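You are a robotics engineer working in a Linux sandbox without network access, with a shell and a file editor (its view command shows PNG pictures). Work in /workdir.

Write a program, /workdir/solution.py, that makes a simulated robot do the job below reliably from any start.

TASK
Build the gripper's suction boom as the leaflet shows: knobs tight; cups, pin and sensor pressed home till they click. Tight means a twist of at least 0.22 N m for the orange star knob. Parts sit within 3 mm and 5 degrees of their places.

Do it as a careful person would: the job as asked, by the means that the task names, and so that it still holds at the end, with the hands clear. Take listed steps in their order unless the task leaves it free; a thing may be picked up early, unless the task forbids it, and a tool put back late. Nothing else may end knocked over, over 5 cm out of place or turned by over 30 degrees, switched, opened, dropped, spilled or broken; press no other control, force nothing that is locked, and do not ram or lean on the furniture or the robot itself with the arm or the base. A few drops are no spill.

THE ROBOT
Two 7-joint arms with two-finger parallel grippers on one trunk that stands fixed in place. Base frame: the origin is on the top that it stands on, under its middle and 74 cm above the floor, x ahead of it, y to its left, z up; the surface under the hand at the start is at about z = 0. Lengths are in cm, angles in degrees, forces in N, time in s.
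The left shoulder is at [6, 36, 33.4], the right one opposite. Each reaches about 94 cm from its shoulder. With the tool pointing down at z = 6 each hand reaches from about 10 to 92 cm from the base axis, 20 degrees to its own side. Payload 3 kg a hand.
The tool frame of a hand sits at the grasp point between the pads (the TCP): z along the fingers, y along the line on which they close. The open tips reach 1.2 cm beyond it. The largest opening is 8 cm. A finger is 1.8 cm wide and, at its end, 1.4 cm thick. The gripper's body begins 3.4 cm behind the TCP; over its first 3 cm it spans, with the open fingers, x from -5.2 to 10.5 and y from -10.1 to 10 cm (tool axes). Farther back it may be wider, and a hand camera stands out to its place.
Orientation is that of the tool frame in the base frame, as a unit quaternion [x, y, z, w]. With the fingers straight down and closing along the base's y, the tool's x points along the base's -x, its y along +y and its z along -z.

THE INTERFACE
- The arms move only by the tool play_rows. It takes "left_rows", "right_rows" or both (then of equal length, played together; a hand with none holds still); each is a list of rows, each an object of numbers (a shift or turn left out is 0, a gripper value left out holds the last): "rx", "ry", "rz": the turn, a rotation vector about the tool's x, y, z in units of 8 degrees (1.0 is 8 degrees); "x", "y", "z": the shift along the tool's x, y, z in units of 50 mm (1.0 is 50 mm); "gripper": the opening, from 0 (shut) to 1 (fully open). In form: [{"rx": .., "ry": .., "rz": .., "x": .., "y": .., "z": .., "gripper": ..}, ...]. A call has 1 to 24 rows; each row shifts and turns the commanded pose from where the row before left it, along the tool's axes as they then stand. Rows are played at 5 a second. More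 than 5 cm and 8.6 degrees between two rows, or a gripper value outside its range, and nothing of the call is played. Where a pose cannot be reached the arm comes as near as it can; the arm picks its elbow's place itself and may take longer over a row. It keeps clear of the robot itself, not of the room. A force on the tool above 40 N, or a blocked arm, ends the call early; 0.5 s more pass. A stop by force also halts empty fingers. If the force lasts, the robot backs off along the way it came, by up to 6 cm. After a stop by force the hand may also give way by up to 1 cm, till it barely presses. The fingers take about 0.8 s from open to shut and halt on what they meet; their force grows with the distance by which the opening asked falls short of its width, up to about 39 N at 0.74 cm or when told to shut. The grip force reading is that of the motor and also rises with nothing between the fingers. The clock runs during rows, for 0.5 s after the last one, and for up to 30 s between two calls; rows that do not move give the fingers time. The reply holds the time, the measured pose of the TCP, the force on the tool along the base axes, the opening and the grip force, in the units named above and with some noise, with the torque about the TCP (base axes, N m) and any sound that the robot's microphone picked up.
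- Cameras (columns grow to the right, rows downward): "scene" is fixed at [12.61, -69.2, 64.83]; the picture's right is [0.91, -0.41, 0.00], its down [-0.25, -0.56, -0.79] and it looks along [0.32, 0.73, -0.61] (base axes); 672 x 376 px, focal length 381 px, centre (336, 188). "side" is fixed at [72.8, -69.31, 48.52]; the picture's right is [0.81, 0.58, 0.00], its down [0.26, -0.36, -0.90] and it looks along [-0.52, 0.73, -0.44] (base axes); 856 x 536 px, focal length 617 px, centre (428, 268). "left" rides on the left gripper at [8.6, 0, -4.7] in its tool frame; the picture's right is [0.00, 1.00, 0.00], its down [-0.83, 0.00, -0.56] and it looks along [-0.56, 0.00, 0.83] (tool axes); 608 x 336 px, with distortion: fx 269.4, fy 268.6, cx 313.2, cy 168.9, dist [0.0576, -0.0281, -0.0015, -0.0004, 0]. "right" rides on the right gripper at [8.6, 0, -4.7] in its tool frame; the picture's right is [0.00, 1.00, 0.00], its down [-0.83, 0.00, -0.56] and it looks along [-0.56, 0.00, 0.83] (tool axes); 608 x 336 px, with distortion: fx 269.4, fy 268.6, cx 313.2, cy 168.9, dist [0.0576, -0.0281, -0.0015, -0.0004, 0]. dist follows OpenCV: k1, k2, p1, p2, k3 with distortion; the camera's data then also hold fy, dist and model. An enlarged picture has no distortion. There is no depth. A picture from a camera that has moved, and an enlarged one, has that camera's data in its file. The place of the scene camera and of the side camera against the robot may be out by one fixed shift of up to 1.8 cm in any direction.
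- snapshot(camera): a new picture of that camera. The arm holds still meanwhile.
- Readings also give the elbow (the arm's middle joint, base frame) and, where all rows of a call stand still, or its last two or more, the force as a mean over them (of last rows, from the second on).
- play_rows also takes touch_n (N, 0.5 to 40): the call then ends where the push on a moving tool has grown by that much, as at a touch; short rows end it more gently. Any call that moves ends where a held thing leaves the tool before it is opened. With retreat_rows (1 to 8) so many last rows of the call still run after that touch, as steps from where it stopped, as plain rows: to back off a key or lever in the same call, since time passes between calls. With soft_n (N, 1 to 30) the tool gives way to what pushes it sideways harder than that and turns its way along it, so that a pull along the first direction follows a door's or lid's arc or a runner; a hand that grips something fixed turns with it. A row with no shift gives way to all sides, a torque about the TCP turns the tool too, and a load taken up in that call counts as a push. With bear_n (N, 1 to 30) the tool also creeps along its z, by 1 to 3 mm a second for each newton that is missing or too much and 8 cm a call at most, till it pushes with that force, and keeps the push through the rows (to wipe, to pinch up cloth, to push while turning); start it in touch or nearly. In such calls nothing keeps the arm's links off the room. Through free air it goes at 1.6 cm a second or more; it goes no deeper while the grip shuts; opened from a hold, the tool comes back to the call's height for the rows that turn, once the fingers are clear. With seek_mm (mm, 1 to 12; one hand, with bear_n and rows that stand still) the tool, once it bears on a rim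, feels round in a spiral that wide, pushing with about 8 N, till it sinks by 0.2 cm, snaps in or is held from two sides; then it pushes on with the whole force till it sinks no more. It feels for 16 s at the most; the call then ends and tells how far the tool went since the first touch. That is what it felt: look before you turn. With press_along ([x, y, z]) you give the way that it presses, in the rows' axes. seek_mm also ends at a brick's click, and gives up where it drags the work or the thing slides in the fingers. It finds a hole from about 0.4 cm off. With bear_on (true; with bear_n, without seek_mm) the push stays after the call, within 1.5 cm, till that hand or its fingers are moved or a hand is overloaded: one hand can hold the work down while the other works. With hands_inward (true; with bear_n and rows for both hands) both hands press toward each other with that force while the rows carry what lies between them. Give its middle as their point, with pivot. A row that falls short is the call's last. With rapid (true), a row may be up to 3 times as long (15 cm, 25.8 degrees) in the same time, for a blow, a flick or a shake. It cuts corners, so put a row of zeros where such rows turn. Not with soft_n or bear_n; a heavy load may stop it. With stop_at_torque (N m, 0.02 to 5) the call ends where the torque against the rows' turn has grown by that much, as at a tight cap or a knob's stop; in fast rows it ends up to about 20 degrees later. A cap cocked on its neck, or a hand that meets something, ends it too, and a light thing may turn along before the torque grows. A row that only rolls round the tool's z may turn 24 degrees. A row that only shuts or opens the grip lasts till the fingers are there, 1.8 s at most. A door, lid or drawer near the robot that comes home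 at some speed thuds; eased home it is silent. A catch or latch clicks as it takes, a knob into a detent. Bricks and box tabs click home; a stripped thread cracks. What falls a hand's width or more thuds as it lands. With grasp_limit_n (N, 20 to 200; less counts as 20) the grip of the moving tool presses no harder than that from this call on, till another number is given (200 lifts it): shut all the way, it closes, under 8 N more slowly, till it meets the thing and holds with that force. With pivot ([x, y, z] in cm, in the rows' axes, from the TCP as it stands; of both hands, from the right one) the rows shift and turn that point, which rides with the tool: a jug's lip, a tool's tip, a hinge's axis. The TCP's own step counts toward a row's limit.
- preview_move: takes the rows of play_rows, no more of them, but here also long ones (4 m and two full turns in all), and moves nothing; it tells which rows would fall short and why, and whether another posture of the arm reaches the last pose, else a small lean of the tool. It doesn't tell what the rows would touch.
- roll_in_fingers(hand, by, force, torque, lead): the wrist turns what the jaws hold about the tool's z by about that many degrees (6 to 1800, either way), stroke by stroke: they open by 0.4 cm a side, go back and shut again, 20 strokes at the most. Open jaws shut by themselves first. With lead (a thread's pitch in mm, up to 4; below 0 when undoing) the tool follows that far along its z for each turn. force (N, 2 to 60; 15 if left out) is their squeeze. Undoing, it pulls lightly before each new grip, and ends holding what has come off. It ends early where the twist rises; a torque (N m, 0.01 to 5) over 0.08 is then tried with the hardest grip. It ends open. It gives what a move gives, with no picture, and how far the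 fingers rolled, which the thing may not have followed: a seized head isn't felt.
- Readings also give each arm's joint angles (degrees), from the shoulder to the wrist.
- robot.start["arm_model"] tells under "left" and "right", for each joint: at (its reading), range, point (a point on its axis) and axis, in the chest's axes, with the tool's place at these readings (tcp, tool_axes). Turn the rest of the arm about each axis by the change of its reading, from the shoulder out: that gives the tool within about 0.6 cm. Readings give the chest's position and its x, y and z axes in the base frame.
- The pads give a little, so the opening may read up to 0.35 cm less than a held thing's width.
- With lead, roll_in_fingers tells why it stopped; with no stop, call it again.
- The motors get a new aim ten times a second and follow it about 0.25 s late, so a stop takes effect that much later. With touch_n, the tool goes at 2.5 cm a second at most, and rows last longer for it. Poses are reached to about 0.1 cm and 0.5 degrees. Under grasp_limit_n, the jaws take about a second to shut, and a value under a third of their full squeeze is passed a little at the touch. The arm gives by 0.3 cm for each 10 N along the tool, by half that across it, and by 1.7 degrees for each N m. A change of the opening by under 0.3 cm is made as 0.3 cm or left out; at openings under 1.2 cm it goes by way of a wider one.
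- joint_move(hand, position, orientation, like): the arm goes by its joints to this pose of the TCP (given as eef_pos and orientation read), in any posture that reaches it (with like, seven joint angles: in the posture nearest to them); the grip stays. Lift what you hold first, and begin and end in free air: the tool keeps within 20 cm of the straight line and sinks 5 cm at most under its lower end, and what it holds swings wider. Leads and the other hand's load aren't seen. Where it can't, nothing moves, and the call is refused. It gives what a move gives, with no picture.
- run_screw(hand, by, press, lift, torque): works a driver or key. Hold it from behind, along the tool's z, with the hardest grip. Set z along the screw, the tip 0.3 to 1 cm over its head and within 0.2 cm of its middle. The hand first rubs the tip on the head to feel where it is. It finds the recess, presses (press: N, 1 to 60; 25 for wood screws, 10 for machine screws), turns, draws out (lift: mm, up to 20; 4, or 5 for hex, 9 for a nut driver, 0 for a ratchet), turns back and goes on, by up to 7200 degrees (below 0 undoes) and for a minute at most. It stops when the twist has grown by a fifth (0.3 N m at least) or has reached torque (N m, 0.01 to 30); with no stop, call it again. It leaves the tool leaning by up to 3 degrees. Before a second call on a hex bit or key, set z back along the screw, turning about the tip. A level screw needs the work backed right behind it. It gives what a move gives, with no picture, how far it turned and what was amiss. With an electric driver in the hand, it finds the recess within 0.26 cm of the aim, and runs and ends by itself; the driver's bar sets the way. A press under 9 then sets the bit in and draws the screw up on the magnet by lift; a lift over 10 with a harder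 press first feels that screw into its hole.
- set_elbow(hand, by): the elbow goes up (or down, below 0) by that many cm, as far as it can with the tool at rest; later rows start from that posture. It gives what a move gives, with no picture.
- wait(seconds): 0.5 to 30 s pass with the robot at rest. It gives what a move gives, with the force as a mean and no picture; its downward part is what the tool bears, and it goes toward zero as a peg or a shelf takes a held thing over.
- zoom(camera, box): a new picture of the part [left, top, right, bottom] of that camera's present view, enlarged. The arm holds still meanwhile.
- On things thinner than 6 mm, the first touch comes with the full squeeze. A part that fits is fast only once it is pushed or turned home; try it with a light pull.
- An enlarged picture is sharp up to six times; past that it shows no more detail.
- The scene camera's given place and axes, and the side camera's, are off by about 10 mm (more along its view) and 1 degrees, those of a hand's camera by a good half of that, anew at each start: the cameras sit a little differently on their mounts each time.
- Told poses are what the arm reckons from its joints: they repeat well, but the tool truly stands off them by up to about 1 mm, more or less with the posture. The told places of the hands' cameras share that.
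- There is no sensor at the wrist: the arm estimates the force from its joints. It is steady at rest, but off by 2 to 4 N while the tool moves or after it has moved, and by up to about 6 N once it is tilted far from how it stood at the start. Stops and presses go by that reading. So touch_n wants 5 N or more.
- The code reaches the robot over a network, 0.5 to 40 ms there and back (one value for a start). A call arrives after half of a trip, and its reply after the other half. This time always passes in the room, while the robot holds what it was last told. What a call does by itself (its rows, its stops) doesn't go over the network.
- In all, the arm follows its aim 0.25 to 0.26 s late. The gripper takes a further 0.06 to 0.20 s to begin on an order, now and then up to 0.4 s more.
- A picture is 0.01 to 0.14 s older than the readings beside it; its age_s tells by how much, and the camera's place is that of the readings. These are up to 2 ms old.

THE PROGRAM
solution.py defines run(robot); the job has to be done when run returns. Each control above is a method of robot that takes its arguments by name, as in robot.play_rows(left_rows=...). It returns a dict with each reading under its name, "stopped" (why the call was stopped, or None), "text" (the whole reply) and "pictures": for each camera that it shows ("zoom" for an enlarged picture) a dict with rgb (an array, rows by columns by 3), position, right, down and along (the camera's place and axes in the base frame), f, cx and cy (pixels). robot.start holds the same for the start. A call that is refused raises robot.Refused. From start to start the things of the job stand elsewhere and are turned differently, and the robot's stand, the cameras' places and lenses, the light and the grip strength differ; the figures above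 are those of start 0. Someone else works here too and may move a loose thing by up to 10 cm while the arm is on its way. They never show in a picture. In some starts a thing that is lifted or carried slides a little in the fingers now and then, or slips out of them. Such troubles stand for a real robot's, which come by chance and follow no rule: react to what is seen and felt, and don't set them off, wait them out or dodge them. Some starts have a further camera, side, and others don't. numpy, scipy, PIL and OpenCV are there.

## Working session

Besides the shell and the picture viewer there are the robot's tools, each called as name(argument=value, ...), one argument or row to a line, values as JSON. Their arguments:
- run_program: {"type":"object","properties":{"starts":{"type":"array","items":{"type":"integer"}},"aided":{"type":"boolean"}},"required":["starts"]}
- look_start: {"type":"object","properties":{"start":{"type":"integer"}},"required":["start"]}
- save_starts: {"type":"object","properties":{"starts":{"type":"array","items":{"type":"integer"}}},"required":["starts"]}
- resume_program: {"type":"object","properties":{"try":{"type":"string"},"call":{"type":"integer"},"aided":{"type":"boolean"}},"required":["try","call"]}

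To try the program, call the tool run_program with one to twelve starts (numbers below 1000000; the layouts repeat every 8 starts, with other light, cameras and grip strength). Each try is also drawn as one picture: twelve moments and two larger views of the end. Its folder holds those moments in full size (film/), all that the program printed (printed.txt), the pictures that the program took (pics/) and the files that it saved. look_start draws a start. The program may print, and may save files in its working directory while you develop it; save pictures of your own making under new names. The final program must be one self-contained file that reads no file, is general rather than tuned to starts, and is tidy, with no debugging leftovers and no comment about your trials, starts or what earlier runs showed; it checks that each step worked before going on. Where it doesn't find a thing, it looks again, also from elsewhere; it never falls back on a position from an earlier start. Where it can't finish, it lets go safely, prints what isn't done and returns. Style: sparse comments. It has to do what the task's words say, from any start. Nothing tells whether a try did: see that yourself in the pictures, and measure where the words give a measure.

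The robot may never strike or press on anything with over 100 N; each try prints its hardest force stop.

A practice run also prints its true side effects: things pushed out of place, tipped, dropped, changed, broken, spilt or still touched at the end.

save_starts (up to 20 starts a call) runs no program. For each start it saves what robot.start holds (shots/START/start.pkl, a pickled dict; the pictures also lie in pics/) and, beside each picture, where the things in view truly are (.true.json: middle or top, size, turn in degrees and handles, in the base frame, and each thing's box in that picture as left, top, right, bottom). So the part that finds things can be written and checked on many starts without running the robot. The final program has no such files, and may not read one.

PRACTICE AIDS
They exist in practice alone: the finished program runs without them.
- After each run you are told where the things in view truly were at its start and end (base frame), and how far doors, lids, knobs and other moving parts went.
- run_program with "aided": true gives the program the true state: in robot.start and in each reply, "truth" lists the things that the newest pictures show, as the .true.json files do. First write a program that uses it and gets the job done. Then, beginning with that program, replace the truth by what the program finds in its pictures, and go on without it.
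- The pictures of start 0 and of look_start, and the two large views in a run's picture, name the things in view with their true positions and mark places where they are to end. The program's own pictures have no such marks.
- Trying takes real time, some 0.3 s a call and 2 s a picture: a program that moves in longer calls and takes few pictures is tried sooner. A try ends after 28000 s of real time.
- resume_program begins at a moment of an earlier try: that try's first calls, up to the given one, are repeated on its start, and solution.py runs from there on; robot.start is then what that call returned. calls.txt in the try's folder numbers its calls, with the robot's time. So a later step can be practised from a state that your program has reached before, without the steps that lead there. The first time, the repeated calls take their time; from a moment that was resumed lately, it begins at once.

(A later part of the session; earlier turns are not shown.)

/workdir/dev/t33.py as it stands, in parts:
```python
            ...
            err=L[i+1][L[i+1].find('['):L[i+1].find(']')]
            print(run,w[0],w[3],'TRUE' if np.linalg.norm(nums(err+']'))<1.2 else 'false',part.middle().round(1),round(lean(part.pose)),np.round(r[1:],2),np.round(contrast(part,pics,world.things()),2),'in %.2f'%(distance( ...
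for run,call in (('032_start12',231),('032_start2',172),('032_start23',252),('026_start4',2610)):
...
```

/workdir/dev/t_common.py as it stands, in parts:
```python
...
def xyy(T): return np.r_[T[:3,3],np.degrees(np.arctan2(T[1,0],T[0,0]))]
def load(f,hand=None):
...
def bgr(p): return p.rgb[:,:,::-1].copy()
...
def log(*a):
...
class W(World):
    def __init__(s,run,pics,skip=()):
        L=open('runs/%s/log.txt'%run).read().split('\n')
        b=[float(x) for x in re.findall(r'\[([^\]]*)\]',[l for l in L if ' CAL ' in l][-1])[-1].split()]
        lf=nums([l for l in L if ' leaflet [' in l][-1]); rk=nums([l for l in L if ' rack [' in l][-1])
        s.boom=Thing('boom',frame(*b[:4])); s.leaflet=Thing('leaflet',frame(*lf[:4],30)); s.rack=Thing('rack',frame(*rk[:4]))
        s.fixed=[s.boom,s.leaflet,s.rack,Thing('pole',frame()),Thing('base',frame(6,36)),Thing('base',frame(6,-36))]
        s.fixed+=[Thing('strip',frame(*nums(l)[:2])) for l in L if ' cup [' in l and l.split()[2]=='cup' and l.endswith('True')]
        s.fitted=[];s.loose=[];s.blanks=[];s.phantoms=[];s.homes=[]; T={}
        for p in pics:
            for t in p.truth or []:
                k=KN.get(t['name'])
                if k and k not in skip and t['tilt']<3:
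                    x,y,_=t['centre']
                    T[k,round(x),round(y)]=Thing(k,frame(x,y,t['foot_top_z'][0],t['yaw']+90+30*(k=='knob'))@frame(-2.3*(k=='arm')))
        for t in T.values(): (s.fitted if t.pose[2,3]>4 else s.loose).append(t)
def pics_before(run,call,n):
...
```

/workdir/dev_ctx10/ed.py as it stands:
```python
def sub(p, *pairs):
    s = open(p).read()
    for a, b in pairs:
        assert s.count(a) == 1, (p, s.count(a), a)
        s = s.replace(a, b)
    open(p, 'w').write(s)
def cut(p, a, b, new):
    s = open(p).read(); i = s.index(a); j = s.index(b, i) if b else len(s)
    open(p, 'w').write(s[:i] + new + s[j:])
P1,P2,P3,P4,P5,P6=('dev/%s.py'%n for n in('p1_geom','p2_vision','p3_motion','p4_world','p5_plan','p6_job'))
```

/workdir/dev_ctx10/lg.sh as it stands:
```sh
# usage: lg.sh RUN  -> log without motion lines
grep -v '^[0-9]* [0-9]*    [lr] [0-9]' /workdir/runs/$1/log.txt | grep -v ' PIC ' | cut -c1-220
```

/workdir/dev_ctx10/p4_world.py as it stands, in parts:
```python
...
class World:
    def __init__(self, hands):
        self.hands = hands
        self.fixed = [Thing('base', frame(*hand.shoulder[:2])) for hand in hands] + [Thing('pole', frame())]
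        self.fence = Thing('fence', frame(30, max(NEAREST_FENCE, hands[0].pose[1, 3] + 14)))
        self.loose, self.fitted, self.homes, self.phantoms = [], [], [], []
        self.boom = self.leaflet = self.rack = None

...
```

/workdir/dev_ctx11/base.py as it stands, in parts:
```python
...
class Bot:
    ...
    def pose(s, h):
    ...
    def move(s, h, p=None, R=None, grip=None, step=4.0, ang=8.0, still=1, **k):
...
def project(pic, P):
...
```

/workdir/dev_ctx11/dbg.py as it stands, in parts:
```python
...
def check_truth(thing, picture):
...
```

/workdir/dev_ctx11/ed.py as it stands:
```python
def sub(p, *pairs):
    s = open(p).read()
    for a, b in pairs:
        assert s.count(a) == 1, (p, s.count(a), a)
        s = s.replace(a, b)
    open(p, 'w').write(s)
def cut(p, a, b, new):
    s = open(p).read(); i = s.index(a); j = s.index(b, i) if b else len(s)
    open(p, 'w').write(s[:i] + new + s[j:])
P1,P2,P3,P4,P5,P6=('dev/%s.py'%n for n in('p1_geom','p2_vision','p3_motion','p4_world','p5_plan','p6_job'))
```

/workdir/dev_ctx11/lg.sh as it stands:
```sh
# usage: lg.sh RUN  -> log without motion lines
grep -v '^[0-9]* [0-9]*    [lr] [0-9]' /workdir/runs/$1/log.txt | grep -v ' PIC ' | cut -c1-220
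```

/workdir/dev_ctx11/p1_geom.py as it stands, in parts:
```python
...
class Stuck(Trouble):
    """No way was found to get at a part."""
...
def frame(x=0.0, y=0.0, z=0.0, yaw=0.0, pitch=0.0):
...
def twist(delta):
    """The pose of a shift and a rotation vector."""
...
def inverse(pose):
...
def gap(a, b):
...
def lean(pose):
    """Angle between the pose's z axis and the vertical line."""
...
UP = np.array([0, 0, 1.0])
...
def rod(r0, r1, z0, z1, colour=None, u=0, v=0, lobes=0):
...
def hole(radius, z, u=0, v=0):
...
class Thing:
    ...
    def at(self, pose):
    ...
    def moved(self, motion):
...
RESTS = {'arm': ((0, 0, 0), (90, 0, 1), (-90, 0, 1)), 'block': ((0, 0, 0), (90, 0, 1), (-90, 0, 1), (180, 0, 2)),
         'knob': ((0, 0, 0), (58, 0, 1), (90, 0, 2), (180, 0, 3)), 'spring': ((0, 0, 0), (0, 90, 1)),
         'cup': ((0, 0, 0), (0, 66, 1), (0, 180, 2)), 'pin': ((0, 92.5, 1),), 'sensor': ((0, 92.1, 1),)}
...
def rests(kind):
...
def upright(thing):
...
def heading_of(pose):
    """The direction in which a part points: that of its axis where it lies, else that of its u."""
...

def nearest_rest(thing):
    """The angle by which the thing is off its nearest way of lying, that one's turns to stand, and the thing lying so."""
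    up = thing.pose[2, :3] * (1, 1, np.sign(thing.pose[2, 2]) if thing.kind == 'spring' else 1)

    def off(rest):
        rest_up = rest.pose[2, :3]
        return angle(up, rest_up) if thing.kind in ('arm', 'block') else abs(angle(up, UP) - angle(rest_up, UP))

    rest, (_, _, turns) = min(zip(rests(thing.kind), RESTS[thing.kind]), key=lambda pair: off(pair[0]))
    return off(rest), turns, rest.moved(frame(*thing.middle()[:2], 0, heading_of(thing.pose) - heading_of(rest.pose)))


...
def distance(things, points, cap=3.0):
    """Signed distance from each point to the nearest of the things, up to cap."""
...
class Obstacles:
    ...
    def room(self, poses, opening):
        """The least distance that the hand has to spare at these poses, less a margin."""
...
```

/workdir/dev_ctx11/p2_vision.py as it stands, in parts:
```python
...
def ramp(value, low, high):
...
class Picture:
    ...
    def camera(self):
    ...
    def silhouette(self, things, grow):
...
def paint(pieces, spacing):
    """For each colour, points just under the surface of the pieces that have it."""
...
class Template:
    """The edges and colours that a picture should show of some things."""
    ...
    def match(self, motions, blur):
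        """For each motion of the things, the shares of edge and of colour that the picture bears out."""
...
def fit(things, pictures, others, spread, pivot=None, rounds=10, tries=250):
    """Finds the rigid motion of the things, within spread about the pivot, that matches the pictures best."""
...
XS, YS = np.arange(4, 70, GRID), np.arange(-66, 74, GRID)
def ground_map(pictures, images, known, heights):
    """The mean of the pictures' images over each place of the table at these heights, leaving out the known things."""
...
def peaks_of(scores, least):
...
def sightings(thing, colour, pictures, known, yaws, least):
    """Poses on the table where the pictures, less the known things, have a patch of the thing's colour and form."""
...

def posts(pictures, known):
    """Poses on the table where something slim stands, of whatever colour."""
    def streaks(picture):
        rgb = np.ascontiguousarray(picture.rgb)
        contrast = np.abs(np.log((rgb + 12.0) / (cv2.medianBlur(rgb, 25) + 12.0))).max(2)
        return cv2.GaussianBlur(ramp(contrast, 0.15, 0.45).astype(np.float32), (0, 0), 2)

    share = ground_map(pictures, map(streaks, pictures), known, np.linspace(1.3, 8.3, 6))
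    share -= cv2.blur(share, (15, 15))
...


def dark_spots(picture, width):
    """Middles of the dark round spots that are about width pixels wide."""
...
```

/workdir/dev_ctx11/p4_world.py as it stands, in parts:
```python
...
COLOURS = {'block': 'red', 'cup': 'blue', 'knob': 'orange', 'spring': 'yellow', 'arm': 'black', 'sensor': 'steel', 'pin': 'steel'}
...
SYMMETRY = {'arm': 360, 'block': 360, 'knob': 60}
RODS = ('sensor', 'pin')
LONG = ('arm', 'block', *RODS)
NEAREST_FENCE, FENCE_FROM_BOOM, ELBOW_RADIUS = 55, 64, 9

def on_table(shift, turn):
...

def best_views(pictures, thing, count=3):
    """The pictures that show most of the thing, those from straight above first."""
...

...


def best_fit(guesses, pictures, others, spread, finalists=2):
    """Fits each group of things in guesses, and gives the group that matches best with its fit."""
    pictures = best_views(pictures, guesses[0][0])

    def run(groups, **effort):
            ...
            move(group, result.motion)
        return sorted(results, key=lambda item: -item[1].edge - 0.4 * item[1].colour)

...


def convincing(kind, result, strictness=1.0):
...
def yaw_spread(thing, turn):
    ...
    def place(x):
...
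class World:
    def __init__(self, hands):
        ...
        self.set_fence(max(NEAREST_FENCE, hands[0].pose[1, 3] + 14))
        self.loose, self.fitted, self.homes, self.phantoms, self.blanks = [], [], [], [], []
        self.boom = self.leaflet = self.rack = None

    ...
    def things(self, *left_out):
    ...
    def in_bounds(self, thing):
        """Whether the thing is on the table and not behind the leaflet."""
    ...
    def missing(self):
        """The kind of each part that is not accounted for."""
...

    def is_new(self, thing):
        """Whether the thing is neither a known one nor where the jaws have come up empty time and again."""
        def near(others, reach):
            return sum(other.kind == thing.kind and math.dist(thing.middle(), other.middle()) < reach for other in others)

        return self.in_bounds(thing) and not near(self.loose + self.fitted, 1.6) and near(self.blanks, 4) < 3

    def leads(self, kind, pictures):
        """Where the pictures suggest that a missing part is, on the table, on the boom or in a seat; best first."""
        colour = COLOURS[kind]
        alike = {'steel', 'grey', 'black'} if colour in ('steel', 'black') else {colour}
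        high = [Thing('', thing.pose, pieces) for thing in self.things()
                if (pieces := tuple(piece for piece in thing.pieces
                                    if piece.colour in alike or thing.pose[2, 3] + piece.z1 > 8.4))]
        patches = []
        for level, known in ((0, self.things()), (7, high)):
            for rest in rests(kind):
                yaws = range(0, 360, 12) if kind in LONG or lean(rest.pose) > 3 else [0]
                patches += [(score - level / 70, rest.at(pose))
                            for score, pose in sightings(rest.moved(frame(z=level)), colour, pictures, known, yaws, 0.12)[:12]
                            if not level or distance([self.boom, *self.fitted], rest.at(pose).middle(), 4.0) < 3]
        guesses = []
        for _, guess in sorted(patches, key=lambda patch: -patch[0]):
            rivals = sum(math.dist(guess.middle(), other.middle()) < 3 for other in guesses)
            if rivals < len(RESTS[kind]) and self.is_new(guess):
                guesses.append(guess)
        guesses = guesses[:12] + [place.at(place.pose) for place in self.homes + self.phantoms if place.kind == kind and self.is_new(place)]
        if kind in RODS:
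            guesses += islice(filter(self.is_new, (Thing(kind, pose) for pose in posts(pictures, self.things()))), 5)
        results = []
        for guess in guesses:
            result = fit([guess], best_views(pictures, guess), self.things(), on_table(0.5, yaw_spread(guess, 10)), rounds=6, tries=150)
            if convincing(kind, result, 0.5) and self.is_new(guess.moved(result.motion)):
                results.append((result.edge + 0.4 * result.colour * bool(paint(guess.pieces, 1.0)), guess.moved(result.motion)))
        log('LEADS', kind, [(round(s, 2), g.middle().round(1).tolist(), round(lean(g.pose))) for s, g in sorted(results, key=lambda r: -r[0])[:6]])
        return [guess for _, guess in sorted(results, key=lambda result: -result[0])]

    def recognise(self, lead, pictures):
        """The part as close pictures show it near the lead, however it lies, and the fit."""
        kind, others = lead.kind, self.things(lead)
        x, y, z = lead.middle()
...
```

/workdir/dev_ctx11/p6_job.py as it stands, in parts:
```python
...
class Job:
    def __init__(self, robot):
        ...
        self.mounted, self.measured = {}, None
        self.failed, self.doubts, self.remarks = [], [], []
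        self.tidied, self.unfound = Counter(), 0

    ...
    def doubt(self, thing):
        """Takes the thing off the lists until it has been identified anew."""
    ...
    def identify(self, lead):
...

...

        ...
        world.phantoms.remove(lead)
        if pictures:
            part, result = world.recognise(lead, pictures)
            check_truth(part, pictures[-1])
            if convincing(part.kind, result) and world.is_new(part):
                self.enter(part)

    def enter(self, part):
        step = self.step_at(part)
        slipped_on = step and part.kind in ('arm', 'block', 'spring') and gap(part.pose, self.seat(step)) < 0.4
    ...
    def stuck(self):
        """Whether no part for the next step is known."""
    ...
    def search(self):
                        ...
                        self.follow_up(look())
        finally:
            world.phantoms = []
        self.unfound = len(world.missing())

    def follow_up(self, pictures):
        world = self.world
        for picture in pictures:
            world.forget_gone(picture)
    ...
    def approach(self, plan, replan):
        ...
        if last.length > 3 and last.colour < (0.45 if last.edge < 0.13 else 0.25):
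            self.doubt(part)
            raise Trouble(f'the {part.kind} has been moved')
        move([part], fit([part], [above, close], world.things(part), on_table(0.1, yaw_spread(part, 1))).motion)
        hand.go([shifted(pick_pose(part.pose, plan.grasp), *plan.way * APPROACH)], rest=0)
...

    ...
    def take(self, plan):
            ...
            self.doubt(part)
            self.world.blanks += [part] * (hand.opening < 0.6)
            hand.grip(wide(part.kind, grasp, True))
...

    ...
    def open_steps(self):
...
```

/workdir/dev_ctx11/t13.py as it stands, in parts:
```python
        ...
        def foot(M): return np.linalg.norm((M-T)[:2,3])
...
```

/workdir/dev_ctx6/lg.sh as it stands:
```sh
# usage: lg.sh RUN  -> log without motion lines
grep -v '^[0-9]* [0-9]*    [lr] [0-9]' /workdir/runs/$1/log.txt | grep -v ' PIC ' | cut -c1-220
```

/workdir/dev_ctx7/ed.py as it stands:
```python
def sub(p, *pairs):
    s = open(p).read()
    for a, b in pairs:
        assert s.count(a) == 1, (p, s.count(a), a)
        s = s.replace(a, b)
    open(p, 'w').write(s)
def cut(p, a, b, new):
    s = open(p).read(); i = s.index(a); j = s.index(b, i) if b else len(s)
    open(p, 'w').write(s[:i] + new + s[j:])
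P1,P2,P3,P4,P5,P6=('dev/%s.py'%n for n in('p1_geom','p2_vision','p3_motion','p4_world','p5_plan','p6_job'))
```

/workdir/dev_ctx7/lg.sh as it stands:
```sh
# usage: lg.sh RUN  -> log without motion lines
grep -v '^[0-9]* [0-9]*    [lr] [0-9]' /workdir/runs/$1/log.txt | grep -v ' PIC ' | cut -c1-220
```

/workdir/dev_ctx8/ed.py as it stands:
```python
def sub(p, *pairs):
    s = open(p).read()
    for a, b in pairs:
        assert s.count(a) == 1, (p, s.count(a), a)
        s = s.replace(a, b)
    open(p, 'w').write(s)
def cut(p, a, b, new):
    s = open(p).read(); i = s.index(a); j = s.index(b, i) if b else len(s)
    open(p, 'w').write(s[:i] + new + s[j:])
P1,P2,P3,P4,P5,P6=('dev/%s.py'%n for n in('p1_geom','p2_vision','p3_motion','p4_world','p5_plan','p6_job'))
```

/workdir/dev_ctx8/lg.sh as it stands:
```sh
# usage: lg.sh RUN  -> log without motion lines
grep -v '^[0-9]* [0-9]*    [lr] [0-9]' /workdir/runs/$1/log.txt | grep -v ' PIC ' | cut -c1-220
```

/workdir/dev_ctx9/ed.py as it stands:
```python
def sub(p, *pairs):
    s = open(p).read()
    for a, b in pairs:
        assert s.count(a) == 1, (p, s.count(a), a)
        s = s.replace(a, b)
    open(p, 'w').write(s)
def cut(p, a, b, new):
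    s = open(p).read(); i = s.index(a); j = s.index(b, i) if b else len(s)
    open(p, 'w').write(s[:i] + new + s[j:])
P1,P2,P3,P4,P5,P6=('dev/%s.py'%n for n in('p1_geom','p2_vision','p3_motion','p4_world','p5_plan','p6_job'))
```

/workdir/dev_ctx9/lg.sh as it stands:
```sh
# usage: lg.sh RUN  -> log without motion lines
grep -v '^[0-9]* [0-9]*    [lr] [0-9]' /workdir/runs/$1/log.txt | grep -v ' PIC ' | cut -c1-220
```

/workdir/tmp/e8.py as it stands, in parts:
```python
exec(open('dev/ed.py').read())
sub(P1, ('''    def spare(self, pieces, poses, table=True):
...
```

```bash
cd /workdir; cat > tmp/e.py <<'E'
exec(open('dev/ed.py').read())
cut(P2,'def posts(','def dark_spots','''def posts(pictures, known, level):
    """Poses at that level where something slim stands, of whatever colour."""
    def streaks(picture):
        rgb = np.ascontiguousarray(picture.rgb)
        contrast = np.abs(np.log((rgb + 12.0) / (cv2.medianBlur(rgb, 25) + 12.0))).max(2)
        return cv2.GaussianBlur(ramp(contrast, 0.15, 0.45).astype(np.float32), (0, 0), 2)

    share = ground_map(pictures, map(streaks, pictures), known, level + np.linspace(1.3, 8.3, 6))
    share -= cv2.blur(share, (15, 15))
    poses = (frame(XS[i], YS[j], level) for i, j in peaks_of(share, 0.1))
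    return (pose for pose in poses if distance(known, pose[:3, 3] + np.outer(range(3, 10), UP)).min() > 0.6)


def stands_out(thing, colour, pictures, others):
    """Whether the thing's colour sets it off from the free ground round it."""
    body, ring, area = [], [], 0
    for picture in pictures:
        free = ~picture.silhouette([*picture.fingers, *others], 2)
        scale = picture.f / math.dist(thing.middle(), picture.camera[:3, 3])
        own, near, far = (picture.silhouette([thing], int(width * scale)) for width in (0, 0.4, 1))
        body.extend(picture.colour(colour)[own & free])
        ring.extend(picture.colour(colour)[far & ~near & free])
        area += own.sum()
    return sum(body) - 2 * len(body) * np.mean(ring or 1) > 0.12 * area


''')
sub(P4,('''def best_fit(guesses, pictures, others, spread, finalists=2):
    """Fits each group of things in guesses, and gives the group that matches best with its fit."""''','''def merit(result):
    return (result.edge + 0.4 * result.colour) * min(1, result.length / 16)


def best_fit(guesses, pictures, others, spread, finalists=2, possible=bool):
    """Fits each group of things in guesses, and gives the possible group that matches best with its fit."""'''),
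("key=lambda item: -item[1].edge - 0.4 * item[1].colour)","key=lambda item: (not possible(item[0][0]), -merit(item[1])))"))
cut(P4,'    def is_new(self',None,'''    def is_new(self, thing):
        return self.in_bounds(thing) and not neighbours(thing, self.loose + self.fitted, 1.6)

    def has_room(self, part):
        """Whether the part can be there without going through the table or another thing."""
        points = part.points(0.4)
        spigot = 1.1 * (part.kind in RODS and upright(part))
        inside = distance(self.things(part), points[points[:, 2] >= points[:, 2].min() + spigot], 0.0) < -0.3
        return points[:, 2].min() > -0.25 and inside.mean() < 0.04

    def settled(self, part):
        """The part raised until it has room."""
        return next(filter(self.has_room, (part.moved(frame(z=lift)) for lift in np.arange(0, 7, 0.25))), part)

    def leads(self, kind, pictures):
        """Where the pictures suggest that a missing part is, on the table, on the boom or in a seat; best first."""
        colour = COLOURS[kind]
        alike = {'steel', 'grey', 'black'} if colour in DULL else {colour}
        high = [Thing('', thing.pose, pieces) for thing in self.things()
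                if (pieces := tuple(piece for piece in thing.pieces
                                    if piece.colour in alike or thing.pose[2, 3] + piece.z1 > 8.4))]

        def likely(guess):
            x, y, z = guess.points().min(0)[2] * UP + guess.middle() * (1, 1, 0)
            return self.is_new(guess) and (z < 6 or distance([self.boom, *self.fitted], np.array([x, y, z]), 4.0) < 3)

        patches, guesses = [], [place.at(place.pose) for place in self.homes + self.phantoms if place.kind == kind]
        for level, known in ((0, self.things()), (7, high)):
            for rest in rests(kind):
                yaws = range(0, 360, 12) if kind in LONG or lean(rest.pose) > 3 else [0]
                found = sightings(rest.moved(frame(z=level)), colour, pictures, known, yaws, 0.12)[:12]
                patches += [(score - level / 70, rest.at(pose)) for score, pose in found]
            if kind in RODS:
                standing = (Thing(kind, pose) for pose in posts(pictures, self.things(), level))
                guesses += map(self.settled, islice(filter(likely, standing), 4))
        chosen = []
        for _, guess in sorted(patches, key=lambda patch: -patch[0]):
            if neighbours(guess, chosen, 3) < len(RESTS[kind]) and likely(guess):
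                chosen.append(guess)
        results = []
        for guess in filter(self.is_new, guesses + chosen[:12]):
            spread = on_table(0.5, yaw_spread(guess, 10))
            result = fit([guess], best_views(pictures, guess), self.things(), spread, rounds=6, tries=150)
            move([guess], result.motion)
            if convincing(kind, result, 0.5) and self.is_new(guess):
                colourless = not paint(guess.pieces, 1.0)
                results.append((merit(result._replace(colour=0.5) if colourless else result), guess))
        log('LEADS', kind, [(round(s, 2), g.middle().round(1).tolist(), round(lean(g.pose))) for s, g in sorted(results, key=lambda r: -r[0])[:6]])
        return [guess for _, guess in sorted(results, key=lambda result: -result[0])]

    def recognise(self, lead, pictures):
        """The part as close pictures show it near the lead, however it lies, and the fit."""
        others, (x, y, _), foot = self.things(lead), lead.middle(), lead.points()[:, 2].min()
        guesses = [lead.moved(frame(z=lift)) for lift in ((0, 0.55, 1.1) if upright(lead) and foot > 0.3 else (0,))]
        ahead = lead.pose[:2, 0 if lead.kind in SYMMETRY else 2]
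        heading = math.degrees(math.atan2(ahead[1], ahead[0]))
        for kind in RODS if lead.kind in RODS else [lead.kind]:
            for rest in rests(kind):
                turns = (0, 180) if kind in LONG else range(0, 360, 45) if lean(rest.pose) > 3 else (0, 30)
                for turn in turns:
                    lying = rest.moved(frame(x, y, 0, heading + turn))
                    raised = self.settled(lying.moved(frame(z=5 * (foot > 5))))
                    guesses += [lying, raised] if gap(lying.pose, raised.pose) else [lying]
        spread = on_table(0.6, 8 if lead.kind in LONG else 18)
        (found,), result = best_fit([[guess] for guess in guesses], pictures, others, spread, 4, self.has_room)
        propped = not self.has_room(found) or not upright(found) and found.points()[:, 2].min() > 0.2
        if propped or not convincing(found.kind, result, 1.4):
            middle = frame(*found.middle(), heading_of(found.pose))
            turns = [*np.eye(3) * 18, *np.eye(3) * -18, *np.eye(3)[:2] * 42, *np.eye(3)[:2] * -42]
            tipped = [[self.settled(found.moved(middle @ twist(np.r_[0, 0, -0.5, turn]) @ inverse(middle)))] for turn in turns]
            (askew,), free = best_fit(tipped, pictures, others, (0.4, 0.4, 0.4, 14, 14, 14), 3, self.has_room)
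            log('ASKEW', xyy(askew.pose), np.round(free[1:], 2), self.has_room(askew))
            if self.has_room(askew) and (free.edge > (1.1 if propped else 1.5) * result.edge or not self.has_room(found)):
                found, result = askew, free
        log('RECOGNISE', found.kind, found.middle(), xyy(found.pose)[3:], np.round(result[1:], 2))
        return found, result
''')
sub(P4,("RODS = ('sensor', 'pin')\n","RODS = ('sensor', 'pin')\nDULL = ('steel', 'black')\n"),
("def best_views(",'''def neighbours(thing, others, reach):
    """How many of the others are of the thing's kind and within reach of it."""
    return sum(other.kind == thing.kind and math.dist(thing.middle(), other.middle()) < reach for other in others)


def best_views('''),
("""            x, y, z = guess.points().min(0)[2] * UP + guess.middle() * (1, 1, 0)
            return self.is_new(guess) and (z < 6 or distance([self.boom, *self.fitted], np.array([x, y, z]), 4.0) < 3)
""","""            foot = np.r_[guess.middle()[:2], guess.points()[:, 2].min()]
            return self.is_new(guess) and (foot[2] < 6 or distance([self.boom, *self.fitted], foot, 4.0) < 3)
"""))
sub(P6,("""        if pictures:
            part, result = world.recognise(lead, pictures)
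            check_truth(part, pictures[-1])
            if convincing(part.kind, result) and world.is_new(part):
                self.enter(part)

    def enter(self, part):
""","""        if not pictures:
            return
        part, result = world.recognise(lead, pictures)
        check_truth(part, pictures[-1])
        if convincing(part.kind, result) and result.length > 8 and world.has_room(part):
            colour, blanks = COLOURS[part.kind], neighbours(part, self.blanks, 4)
            plain = upright(part) or colour not in DULL or stands_out(part, colour, pictures, world.things())
            if plain and blanks < 2:
                self.enter(part)
            else:
                log('LONG SHOT', plain, blanks)
                self.long_shots.append((blanks - result.edge, part))

    def enter(self, part):
        if part.kind not in self.world.missing() or not self.world.is_new(part):
            return
"""),
("""        finally:
            world.phantoms = []
        self.unfound""","""        finally:
            world.phantoms = []
        for _, part in sorted(self.long_shots, key=lambda shot: shot[0]):
            if self.stuck() and part.kind == self.open_steps()[0].kind:
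                self.enter(part)
        self.long_shots = []
        self.unfound"""),
("self.failed, self.doubts, self.remarks = [], [], []","self.failed, self.doubts, self.long_shots, self.blanks, self.remarks = [], [], [], [], []"),
("self.world.blanks += [part] * (hand.opening < 0.6)","self.blanks += [part] * (hand.opening < 0.6)"),
("""            self.doubt(part)
            raise Stuck(f'no hand""","""            self.doubt(part)
            self.blanks.append(part)
            raise Stuck(f'no hand"""))
sub(P4,("self.loose, self.fitted, self.homes, self.phantoms, self.blanks = [], [], [], [], []","self.loose, self.fitted, self.homes, self.phantoms = [], [], [], []"))
E
python tmp/e.py; export OMP_NUM_THREADS=1 OPENBLAS_NUM_THREADS=1; sed -i "s/np.round(contrast(part,pics,world.things()),2),'in %.2f'%(distance(world.things(),part.points(0.4))<-0.3).mean())/part.kind,'ok' if convincing(part.kind,r) and r.length>8 else 'NO','room' if world.has_room(part) else 'NOROOM','out' if upright(part) or stands_out(part,COLOURS[part.kind],pics,world.things()) else 'NOTOUT')/" dev/t33.py; time python dev/t33.py
```

```text
035_start0 1329 pin TRUE [ 26.1 -36.9   5.5] 0 [ 0.25  1.   66.04] pin ok room out
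035_start0 1381 pin TRUE [ 26.1 -36.8   5. ] 0 [ 0.26  1.   66.82] pin ok room out
035_start0 1659 pin false [ 13.  -62.    0.8] 88 [ 0.12  0.85 82.42] pin ok room NOTOUT
035_start0 1698 pin false [ 27.6 -62.7   0.8] 88 [ 0.12  0.99 83.46] pin ok room NOTOUT
035_start0 2098 pin false [ 29.8 -38.3   2.1] 88 [ 0.16  0.82 65.52] pin ok room NOTOUT
035_start0 2106 pin false [ 28.6 -38.    2.1] 88 [ 0.09  0.93 82.16] pin NO room NOTOUT
035_start0 2114 pin false [ 29.9 -37.1   2.1] 88 [ 0.1   0.95 78.52] pin NO room NOTOUT
035_start1 511 pin false [ 24.8 -21.    2.1] 88 [ 0.14  0.94 52.26] pin ok room NOTOUT
035_start1 562 sensor TRUE [ 27.  -22.    4.2] 0 [ 0.38  0.86 52.9 ] sensor ok room out
035_start1 992 sensor TRUE [ 27.1 -22.    4.2] 0 [ 0.36  0.87 56.35] sensor ok room out
035_start1 1240 sensor TRUE [ 27.1 -22.    4.2] 0 [ 0.37  0.84 52.9 ] sensor ok room out
035_start1 1631 pin false [ 12.4 -49.5   0.8] 88 [ 0.12  0.72 87.88] pin ok room NOTOUT
035_start1 1672 pin TRUE [ 21.1 -21.9   5. ] 0 [ 0.22  1.   65.  ] pin ok room out
035_start1 1740 pin false [50.4  4.3  2.7] 59 [ 0.17  1.   63.44] pin ok room NOTOUT
035_start1 1821 pin false [51.7 -0.5  0.8] 88 [ 0.17  0.98 82.68] pin ok room NOTOUT
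035_start1 1992 pin false [60.8  1.4  0.8] 88 [ 0.12  0.98 84.5 ] pin ok room NOTOUT
035_start1 2574 pin false [65.8 34.2  0.8] 88 [ 0.14  0.98 85.28] pin ok room NOTOUT
035_start5 139 arm TRUE [35.5 40.3  2.4] 0 [  0.35   0.87 140.14] arm ok room out
035_start5 148 arm TRUE [30.4 22.5  2.4] 0 [  0.38   0.88 139.62] arm ok room out
035_start5 338 arm TRUE [15.8  9.5  2.4] 0 [  0.34   0.92 140.66] arm ok room out
035_start5 581 pin false [ 29.5 -47.6   3. ] 89 [ 0.14  0.84 66.7 ] sensor NO room NOTOUT
035_start5 621 sensor TRUE [ 32.  -47.    4.2] 0 [ 0.35  0.78 54.28] sensor ok room out
040_start50 1467 sensor false [31.9 -4.5  1. ] 88 [0.12 1.   7.36] sensor NO room NOTOUT
040_start50 1519 sensor false [30.9 -0.1  0.8] 88 [ 0.05  1.   17.94] pin NO room NOTOUT
040_start50 1528 pin false [38.   0.9  1. ] 88 [ 0.28  0.83 84.64] sensor ok room out
040_start50 1536 sensor false [27.3 -3.3  1. ] 88 [0.38 0.77 9.89] sensor ok room NOTOUT
040_start50 1544 sensor false [30.6 -3.8  9. ] 88 [ 0.13  0.66 76.82] sensor NO room NOTOUT
040_start50 1552 sensor false [28.  -2.4  0.8] 88 [ 0.26  0.94 16.12] pin ok room NOTOUT
040_start50 1560 sensor false [27.9 -0.2  1.2] 87 [ 0.25  0.8  19.76] pin ok room NOTOUT
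040_start50 1568 sensor false [29.9 -2.5  2.3] 84 [ 0.23  0.06 25.07] sensor NO room NOTOUT
040_start56 1249 sensor TRUE [ 52.8 -29.3   1. ] 88 [ 0.25  0.85 86.48] sensor ok room out
034_start0 297 arm TRUE [37.8 27.9  1.8] 90 [  0.28   0.78 136.5 ] arm ok room out
034_start0 334 arm TRUE [48.5 46.9  1.8] 90 [  0.32   0.69 141.7 ] arm ok room out
034_start0 364 arm TRUE [29.9 49.2  2.4] 0 [  0.42   0.96 123.24] arm ok room out
034_start0 402 arm TRUE [24.5 52.4  1.8] 90 [  0.3    0.76 138.06] arm ok room out
034_start0 433 arm TRUE [28.  49.   1.8] 90 [  0.33   0.67 145.34] arm ok room out
034_start0 464 arm TRUE [27.7 49.3  2.4] 0 [  0.37   0.95 122.46] arm ok room out
032_start12 TRUE [16.3 12.8  0.8] 88 [ 0.16  0.96 82.68] pin ok room out
032_start2 TRUE [14.1 -1.8  0.8] 88 [ 0.17  0.92 82.68] pin ok room out
032_start23 TRUE [43.6 -2.4  0.8] 88 [ 0.25  0.94 82.68] pin ok room out
026_start4 TRUE [ 28.1 -29.5   2.1] 88 [ 0.2   0.88 81.64] pin ok room out
real	2m6.466s
user	2m6.635s
sys	0m0.295s
```

```bash
cd /workdir; cat > tmp/e.py <<'E'
exec(open('dev/ed.py').read())
cut(P4,'    def settled(self','    def leads(','''    def settled(self, part):
        """The part raised until it just lies on what is under it."""
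        points, others = part.points(0.4), self.things(part)
        for lift in np.arange(max(0, -points[:, 2].min()), 7, 0.2):
            if distance(others, points + lift * UP, 0.0).min() > -0.15:
                return part.moved(frame(z=lift))
        return part

    def propped(self, part):
        """The lying part as it would rest on what is under it; a rod tips so as to lie low."""
        pitches = sorted(range(-40, 41, 8), key=abs) if part.kind in RODS else [0]
        return min((self.settled(tipped(part, (0, pitch, 0))) for pitch in pitches), key=lambda thing: thing.middle()[2])

    def stood(self, rod):
        """The upright rod set down on what is under it, or into the hole there."""
        blocks = [thing.pose for thing in self.fitted if thing.kind == 'block']
        holes = [home.pose for home in self.homes] + [block @ frame(u) for block in blocks for u in (-5, 5)]
        in_hole = any(math.dist(rod.pose[:2, 3], hole[:2, 3]) < 0.5 for hole in holes)
        column = rod.pose[:3, 3] + np.outer(np.arange(2, -2, -0.05), UP)
        top = column[distance(self.things(rod), column) < 0.02, 2].max(initial=0)
        return rod.moved(frame(z=max(0, top - SPIGOT * in_hole) - rod.pose[2, 3]))

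''')
sub(P4,("guesses += map(self.settled, islice","guesses += map(self.stood, islice"),
("spigot = 1.1 * (part","spigot = SPIGOT * (part"),
("NEAREST_FENCE, FENCE","SPIGOT = 1.1\nNEAREST_FENCE, FENCE"),
("((0, 0.55, 1.1) if upright(lead) and foot > 0.3 else (0,))]","((0, 0.7) if upright(lead) and foot > 5 else (0,))]"),
("raised = self.settled(lying.moved","raised = self.propped(lying.moved"),
("if gap(lying.pose, raised.pose) else","if gap(lying.pose, raised.pose) > 0.1 else"),
("""        propped = not self.has_room(found) or not upright(found) and found.points()[:, 2].min() > 0.2
        if propped or not convincing(found.kind, result, 1.4):
            middle = frame(*found.middle(), heading_of(found.pose))
""","""        if found.kind in RODS and upright(found):
            found = self.stood(found)
        propped = not upright(found) and found.middle()[2] > nearest_rest(found)[2].middle()[2] + 0.15
        if propped or not self.has_room(found) or not convincing(found.kind, result, 1.4):
"""),
("""            tipped = [[self.settled(found.moved(middle @ twist(np.r_[0, 0, -0.5, turn]) @ inverse(middle)))] for turn in turns]
            (askew,), free = best_fit(tipped,""","""            guesses = [[self.settled(tipped(found, turn))] for turn in turns]
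            (askew,), free = best_fit(guesses,"""),
("(1.1 if propped else 1.5)","(1.15 if propped else 1.5)"))
sub(P1,("def nearest_rest(",'''def tipped(thing, turn):
    """The thing turned about its middle by a rotation vector whose x lies along its heading."""
    middle = frame(*thing.middle(), heading_of(thing.pose))
    return thing.moved(middle @ twist(np.r_[0, 0, 0, turn]) @ inverse(middle))


def nearest_rest('''))
E
python tmp/e.py; export OMP_NUM_THREADS=1 OPENBLAS_NUM_THREADS=1; sed -i "s/s.homes=\[\]; T={}/s.homes=[Thing(k,s.rack.pose@frame(u,0,.5)) for k in RODS for u in(-3,3)]; T={}/" dev/t_common.py;  time python dev/t33.py | grep -v "arm TRUE\|NOTOUT"; grep -n "EXAMINE\|RECOG" runs/026_start4/log.txt | tail -3; python - <<'E'
import pickle
print([t for t in pickle.load(open('runs/026_start4/p2610.pkl','rb'))['truth'] if 'locating' in t['name']])
E
```

```text
035_start0 1329 pin TRUE [ 26.1 -36.9   5. ] 0 [ 0.25  1.   66.82] pin ok room out
035_start0 1381 pin TRUE [ 26.1 -36.8   5. ] 0 [ 0.26  1.   66.82] pin ok room out
035_start1 562 sensor TRUE [ 27.  -22.    4.2] 0 [ 0.38  0.86 52.9 ] sensor ok room out
035_start1 992 sensor TRUE [ 27.1 -22.    4.2] 0 [ 0.36  0.87 56.35] sensor ok room out
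035_start1 1240 sensor TRUE [ 27.1 -22.    4.2] 0 [ 0.37  0.84 52.9 ] sensor ok room out
035_start1 1672 pin TRUE [ 21.1 -21.9   5. ] 0 [ 0.22  1.   65.  ] pin ok room out
035_start5 621 sensor TRUE [ 32.  -47.    4.2] 0 [ 0.35  0.78 54.28] sensor ok room out
040_start50 1528 pin false [38.   0.9  1. ] 88 [ 0.28  0.83 84.64] sensor ok room out
040_start56 1249 sensor TRUE [ 52.8 -29.3   1. ] 88 [ 0.25  0.85 86.48] sensor ok room out
032_start12 TRUE [16.3 12.8  0.8] 88 [ 0.16  0.96 82.68] pin ok room out
032_start2 TRUE [14.1 -1.8  0.8] 88 [ 0.17  0.92 82.68] pin ok room out
032_start23 TRUE [43.6 -2.4  0.8] 88 [ 0.25  0.94 82.68] pin ok room out
026_start4 TRUE [ 28.1 -29.5   1.9] 80 [ 0.22  0.91 88.66] pin ok room out
3095:2459 3798 EXAMINE pin [ 26.08 -31.98   0.5    0.37   0.  ] -> [ 26.07 -32.05   0.5    0.37   0.  ] [ 0.24  1.   20.02]
3216:2549 3944 EXAMINE block [29.96 13.43  5.2   0.04  0.  ] -> [29.98 13.39  5.2   0.78  0.  ] [ 0.55  0.83 55.68]
3222:2554 3954 EXAMINE pin [ 26.08 -31.99   0.5    0.37   0.  ] -> [ 26.29 -32.11   0.5    0.37   0.  ] [ 0.07  1.   21.58]
[{'name': 'tall locating pin', 'centre': [28.8, -28.6, 1.7], 'size': [2.0, 2.0, 10.1], 'yaw': -16.0, 'tilt': 106, 'foot_top_z': [-1.0, 4.3]}]
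real	2m29.777s
user	2m29.852s
sys	0m0.316s
```

```bash
cd /workdir; sh dev/lg.sh 040_start44 | head -60 | cut -c1-170
```

```text
28 28 boom [29.88  7.58  0.    0.89  0.  ] (0.24098850715303133, 0.7586055047113408, 1215.7600000000002) [np.float32(5.1092806), np.float32(0.62815595)]
28 28 leaflet [51.48 10.82  0.3  12.43 30.  ] (0.33197138468696646, 0.9202091948354626, 227.76) 0.8050575364626644
50 60 CAL right 61.46888793580569 [0.33 0.11 0.67] [-0.39  0.04  0.09] [30.02  8.02  0.   -0.04  0.  ]
75 95 CAL left 76.43551415543214 [ 0.68 -0.22  0.61] [-0.29 -0.12  0.89] [29.99  7.99  0.   -0.05  0.  ]
75 95 rack [ 29.02 -31.98   0.     0.11   0.  ] (0.30326486032638644, 0.8890891888378056, 435.24)
75 95 block [ 26.14 -22.25  -0.   -21.02   0.  ] 0.83 [  0.41   0.75 276.37] True
75 95 cup [ 42.98 -21.94   0.8    0.     0.  ] 0.9 [  0.46   0.91 131.94] True
75 95 cup [ 42.99 -29.94   0.8    0.     0.  ] 0.85 [  0.5    0.91 128.52] True
75 95 cup [ 42.99 -14.1    0.8    0.     0.  ] 0.84 [  0.48   0.98 125.46] True
75 95 knob [41.2  22.78  0.    1.88  0.  ] 0.93 [ 0.49  0.97 50.1 ] True
75 95 knob [ 38.83   5.23   0.   -12.47   0.  ] 0.92 [ 0.53  0.96 49.05] True
75 95 knob [38.1  16.67  0.   10.67  0.  ] 0.92 [ 0.49  0.96 49.95] True
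75 95 knob [33.89 -1.84  0.    3.39  0.  ] 0.72 [ 0.49  0.97 47.1 ] True
75 95 spring [40.89 38.51  0.    0.    0.  ] 0.89 [ 0.32  0.89 66.3 ] True
75 95 spring [42.8  29.13  0.    0.    0.  ] 0.88 [ 0.42  0.95 66.3 ] True
75 95 spring [35.66 35.15  0.    0.    0.  ] 0.86 [ 0.35  0.9  66.15] True
75 95 arm [16.98 50.16  0.   -6.41  0.  ] 0.52 [  0.33   0.64 213.2 ] True
81 117 LEADS arm []
107 144 GONE arm [16.98 50.16  0.   -6.41  0.  ]
107 144 GONE knob [33.89 -1.84  0.    3.39  0.  ]
107 144 LEADS arm [(0.58, [18.9, 49.9, 2.4], 0)]
117 164 SWING 5 [  4. -20. -40. 164. -23.  67.   0.] [-35. -16.   2. 165. -10.  64. -10.]
120 167 RECOGNISE arm [18.96 49.94  2.36] [-6.4  0. ] [  0.39   0.99 126.62]
120 167     truth err [ 0.07  0.01 -0.05] yaw 0.6 tilt 0 vs 0.0
120 167 ENTER arm [18.96 49.94  2.36] None False
120 167 LEADS knob [(0.87, [33.9, -1.8, 1.2], 0), (0.58, [34.3, -1.6, 1.4], 58), (0.56, [34.0, -1.7, 1.0], 0), (0.53, [34.1, -1.7, 1.5], 90), (0.4, [33.2, -2.5, 8.5], 90)
122 176 SWING 1 [-25.  -4.  11. 159. -22.  70. -13.] [-16.  -4.   3. 159. -22.  70. -12.]
128 185 SWING 5 [ 11.  18.  41. 125. -33.  77. -17.] [ 51.  14.  -1. 126. -23.  72. -25.]
133 190 RECOGNISE knob [33.88 -1.9   1.25] [3.28 0.  ] [ 0.66  1.   28.05]
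133 190     truth err [-0.02 -0.   -0.06] yaw 0.3 tilt 0 vs 0.0
133 190 ENTER knob [33.88 -1.9   1.25] None False
143 205 SWING 3 [ 65. -26.   4. 173. -15.  30.  81.] [ 49. -28.  25. 173.   4.  30.  68.]
157 232 SWING 4 [   2.   16.   35.  136.    5.   49. -147.] [  34.   13.    3.  135.   16.   50. -155.]
166 245 SWING 3 [ 31. -41. -16. 110. -11. 109.  15.] [  3. -38.  -2. 111.  -1. 107.   1.]
170 252 LEADS arm [(0.44, [6.2, 63.7, 1.8], 90), (0.42, [12.1, 61.7, 1.8], 90), (0.37, [6.6, 63.2, 1.8], 90)]
174 263 SWING 4 [  51.    3.  -33.  150.   11.   49. -171.] [  17.    2.    1.  150.    9.   49. -169.]
262 263 NO ROUTE 0 d0262.pkl
269 277 ASKEW [  9.92  62.62   0.67 -35.39   8.45] [  0.04   0.   113.36]
269 277 RECOGNISE arm [12.   61.4   2.36] [-41.95   0.  ] [  0.03   0.   159.64]
269 277     truth err [-6.97 11.29 -0.05] yaw -34.9 tilt 0 vs 0.0
295 310 LEADS arm [(0.6, [28.9, 44.0, 2.4], 0), (0.6, [25.6, 38.2, 2.4], 0), (0.42, [28.7, 43.1, 1.8], 90)]
302 327 SWING 1 [  6. -10.  -8. 159. -21.  62. -16.] [ -2. -10.   1. 160. -19.  62. -18.]
305 334 RECOGNISE arm [28.95 43.98  2.36] [-0.23  0.  ] [  0.34   0.9  139.62]
305 334     truth err [ 0.06 -0.03 -0.05] yaw -0.2 tilt 0 vs 0.0
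305 334 ENTER arm [28.95 43.98  2.36] None False
309 341 SWING 4 [   3.  -21.  -35.  168.  -14.   40. -152.] [ -24.  -18.   -2.  169.    4.   39. -165.]
312 344 SWING 2 [ -25.  -18.   -2.  169.    4.   39. -165.] [ -11.  -19.  -18.  169.   -4.   39. -159.]
319 356 SWING 4 [-24. -18.  36. 165.  -2.  62. -21.] [  7. -15.   2. 164. -12.  63. -12.]
323 363 RECOGNISE arm [25.64 38.25  2.36] [-5.84  0.  ] [  0.33   0.96 139.88]
323 363     truth err [ 0.05  0.02 -0.05] yaw 0.2 tilt 0 vs 0.0
323 363 ENTER arm [25.64 38.25  2.36] None False
328 372 SWING 4 [  13.  -14.  -32.  164.   -3.   49. -164.] [ -18.  -12.    2.  164.    7.   49. -172.]
330 373 SWING 1 [ -18.  -12.    1.  164.    7.   49. -172.] [ -10.  -12.   -7.  164.    4.   49. -170.]
333 376 EXAMINE knob [41.2  22.78  0.    1.88  0.  ] -> [41.19 22.74  0.    1.69  0.  ] [ 0.62  1.   10.95]
333 376     truth err [-0.01 -0.06  0.  ] yaw -0.3 tilt 0 vs 0.0
334 376 PLAN knob left stage 3.16 [  0.     2.3    2.97 180.   -12.     0.     0.     0.  ] carry 0 lean 12 12 [0. 0. 1.] [  50.02   39.97    0.   -120.      0.  ]
338 381 SWING 4 [  0.  -5.  38. 157. -48.  43. -41.] [ 34.  -4.   4. 156. -51.  45. -40.]
341 384 LAST [-0.01  0.03] [ 0.67  1.   15.45]
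341 384     truth err [-0.02 -0.02  0.  ] yaw -0.1 tilt 0 vs 0.0
346 391     truth err [-0.02  0.07  0.  ] yaw -0.1 tilt 0 vs 0.0
```

```bash
cd /workdir; export OMP_NUM_THREADS=1 OPENBLAS_NUM_THREADS=1; cat > dev/t29.py <<'E'
exec(open('dev/t_common.py').read())
run='040_start44'
pics=pics_before(run,107,40); pics=[p for p in pics if int(p.name[-8:-4])>81]
w=W(run,pics); ims=[]
for p in pics:
    s=[]
    for t in w.loose:
        if t.kind in('arm','knob'):
            T=Template(p,[t],w.things(t)); whole=sum(map(len,paint(t.pieces,T.grain).values()))
            if T.count>0.5*whole and len(T.edges): s.append((t.kind,t.middle().round().tolist(),np.round([x[0] for x in T.match(np.eye(4)[None],1)],2).tolist()))
    print(p.name[-9:],p.d['side'],[x for x in s if x[2][1]<0.8])
for p in pics[:3]:
    ims.append(np.vstack([bgr(p),cv2.cvtColor((255*p.colour('black')).astype(np.uint8),8)]))
cv2.imwrite('tmp/a.png',cv2.resize(np.hstack(ims),None,fx=.85,fy=.85))
E
python dev/t29.py
```

```text
p0084.pkl left []
p0087.pkl left []
p0090.pkl left [('arm', [26.0, 38.0, 2.0], [0.33000001311302185, 0.30000001192092896]), ('arm', [29.0, 44.0, 2.0], [0.33000001311302185, 0.3400000035762787])]
p0093.pkl left [('arm', [26.0, 38.0, 2.0], [0.3199999928474426, 0.27000001072883606]), ('arm', [29.0, 44.0, 2.0], [0.33000001311302185, 0.3199999928474426]), ('arm', [19.0, 50.0, 2.0], [0.3700000047683716, 0.25999999046325684])]
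p0098.pkl right [('knob', [34.0, -2.0, 1.0], [0.28999999165534973, 0.20000000298023224])]
p0101.pkl right [('knob', [34.0, -2.0, 1.0], [0.36000001430511475, 0.2800000011920929])]
p0104.pkl right []
p0107.pkl right []
```

View /workdir/tmp/a.png

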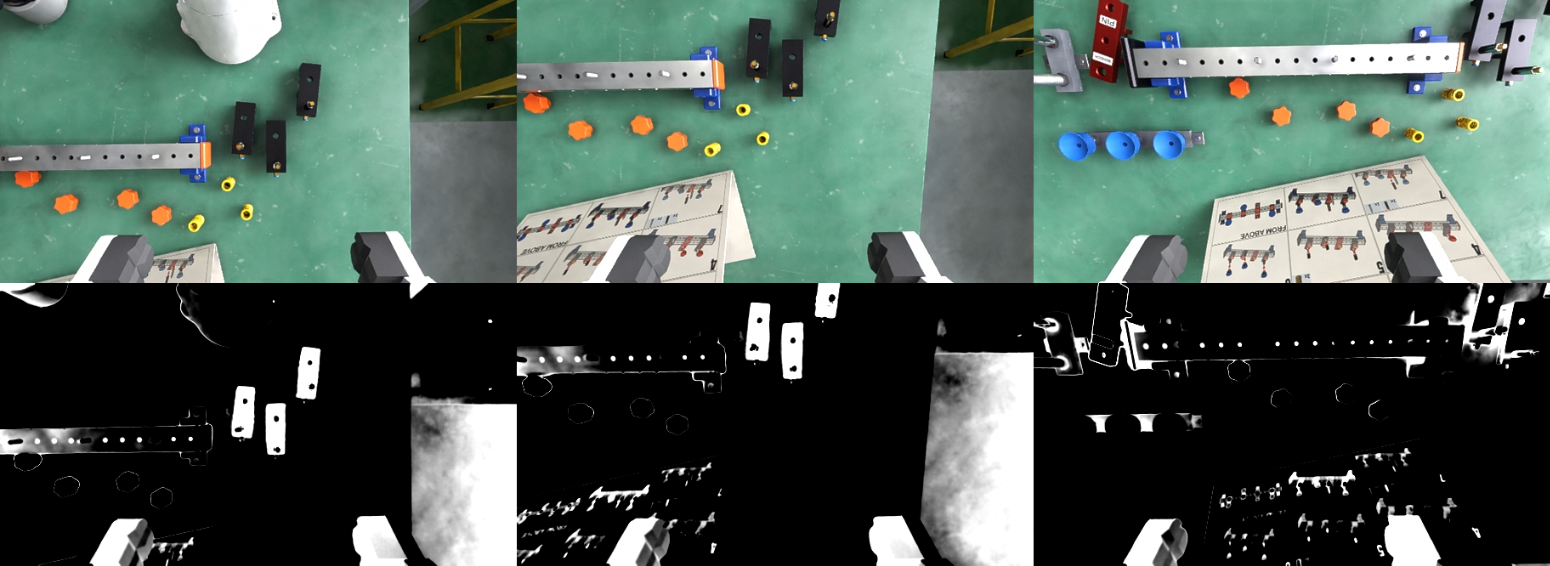

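```bash
cd /workdir; export OMP_NUM_THREADS=1 OPENBLAS_NUM_THREADS=1; cat > dev/t29.py <<'E'
exec(open('dev/t_common.py').read())
ims=[]
for n in (98,101):
    p=load('runs/040_start44/p%04d.pkl'%n)
    ims.append(np.vstack([bgr(p),cv2.cvtColor((255*p.colour('orange')).astype(np.uint8),8)]))
    for c in ((33.9,-1.8,2.3),(38.8,5.2,2.3),(38.1,16.7,2.3)):
        u=p.project(np.array(c)).round().astype(int)
        if (u>2).all() and (u<p.size-2).all():
            v=p.rgb[u[1]-1:u[1]+2,u[0]-1:u[0]+2].reshape(-1,3).mean(0); print(n,u,v.round(),cv2.cvtColor(v.astype(np.float32)[None,None],cv2.COLOR_RGB2HSV)[0,0])
cv2.imwrite('tmp/a.png',np.hstack(ims))
E
python dev/t29.py
```

```text
98 [573 206] [255. 194. 175.] [ 14.39    0.311 254.556]
101 [580 116] [245. 181. 168.] [ 10.401   0.316 245.111]
```

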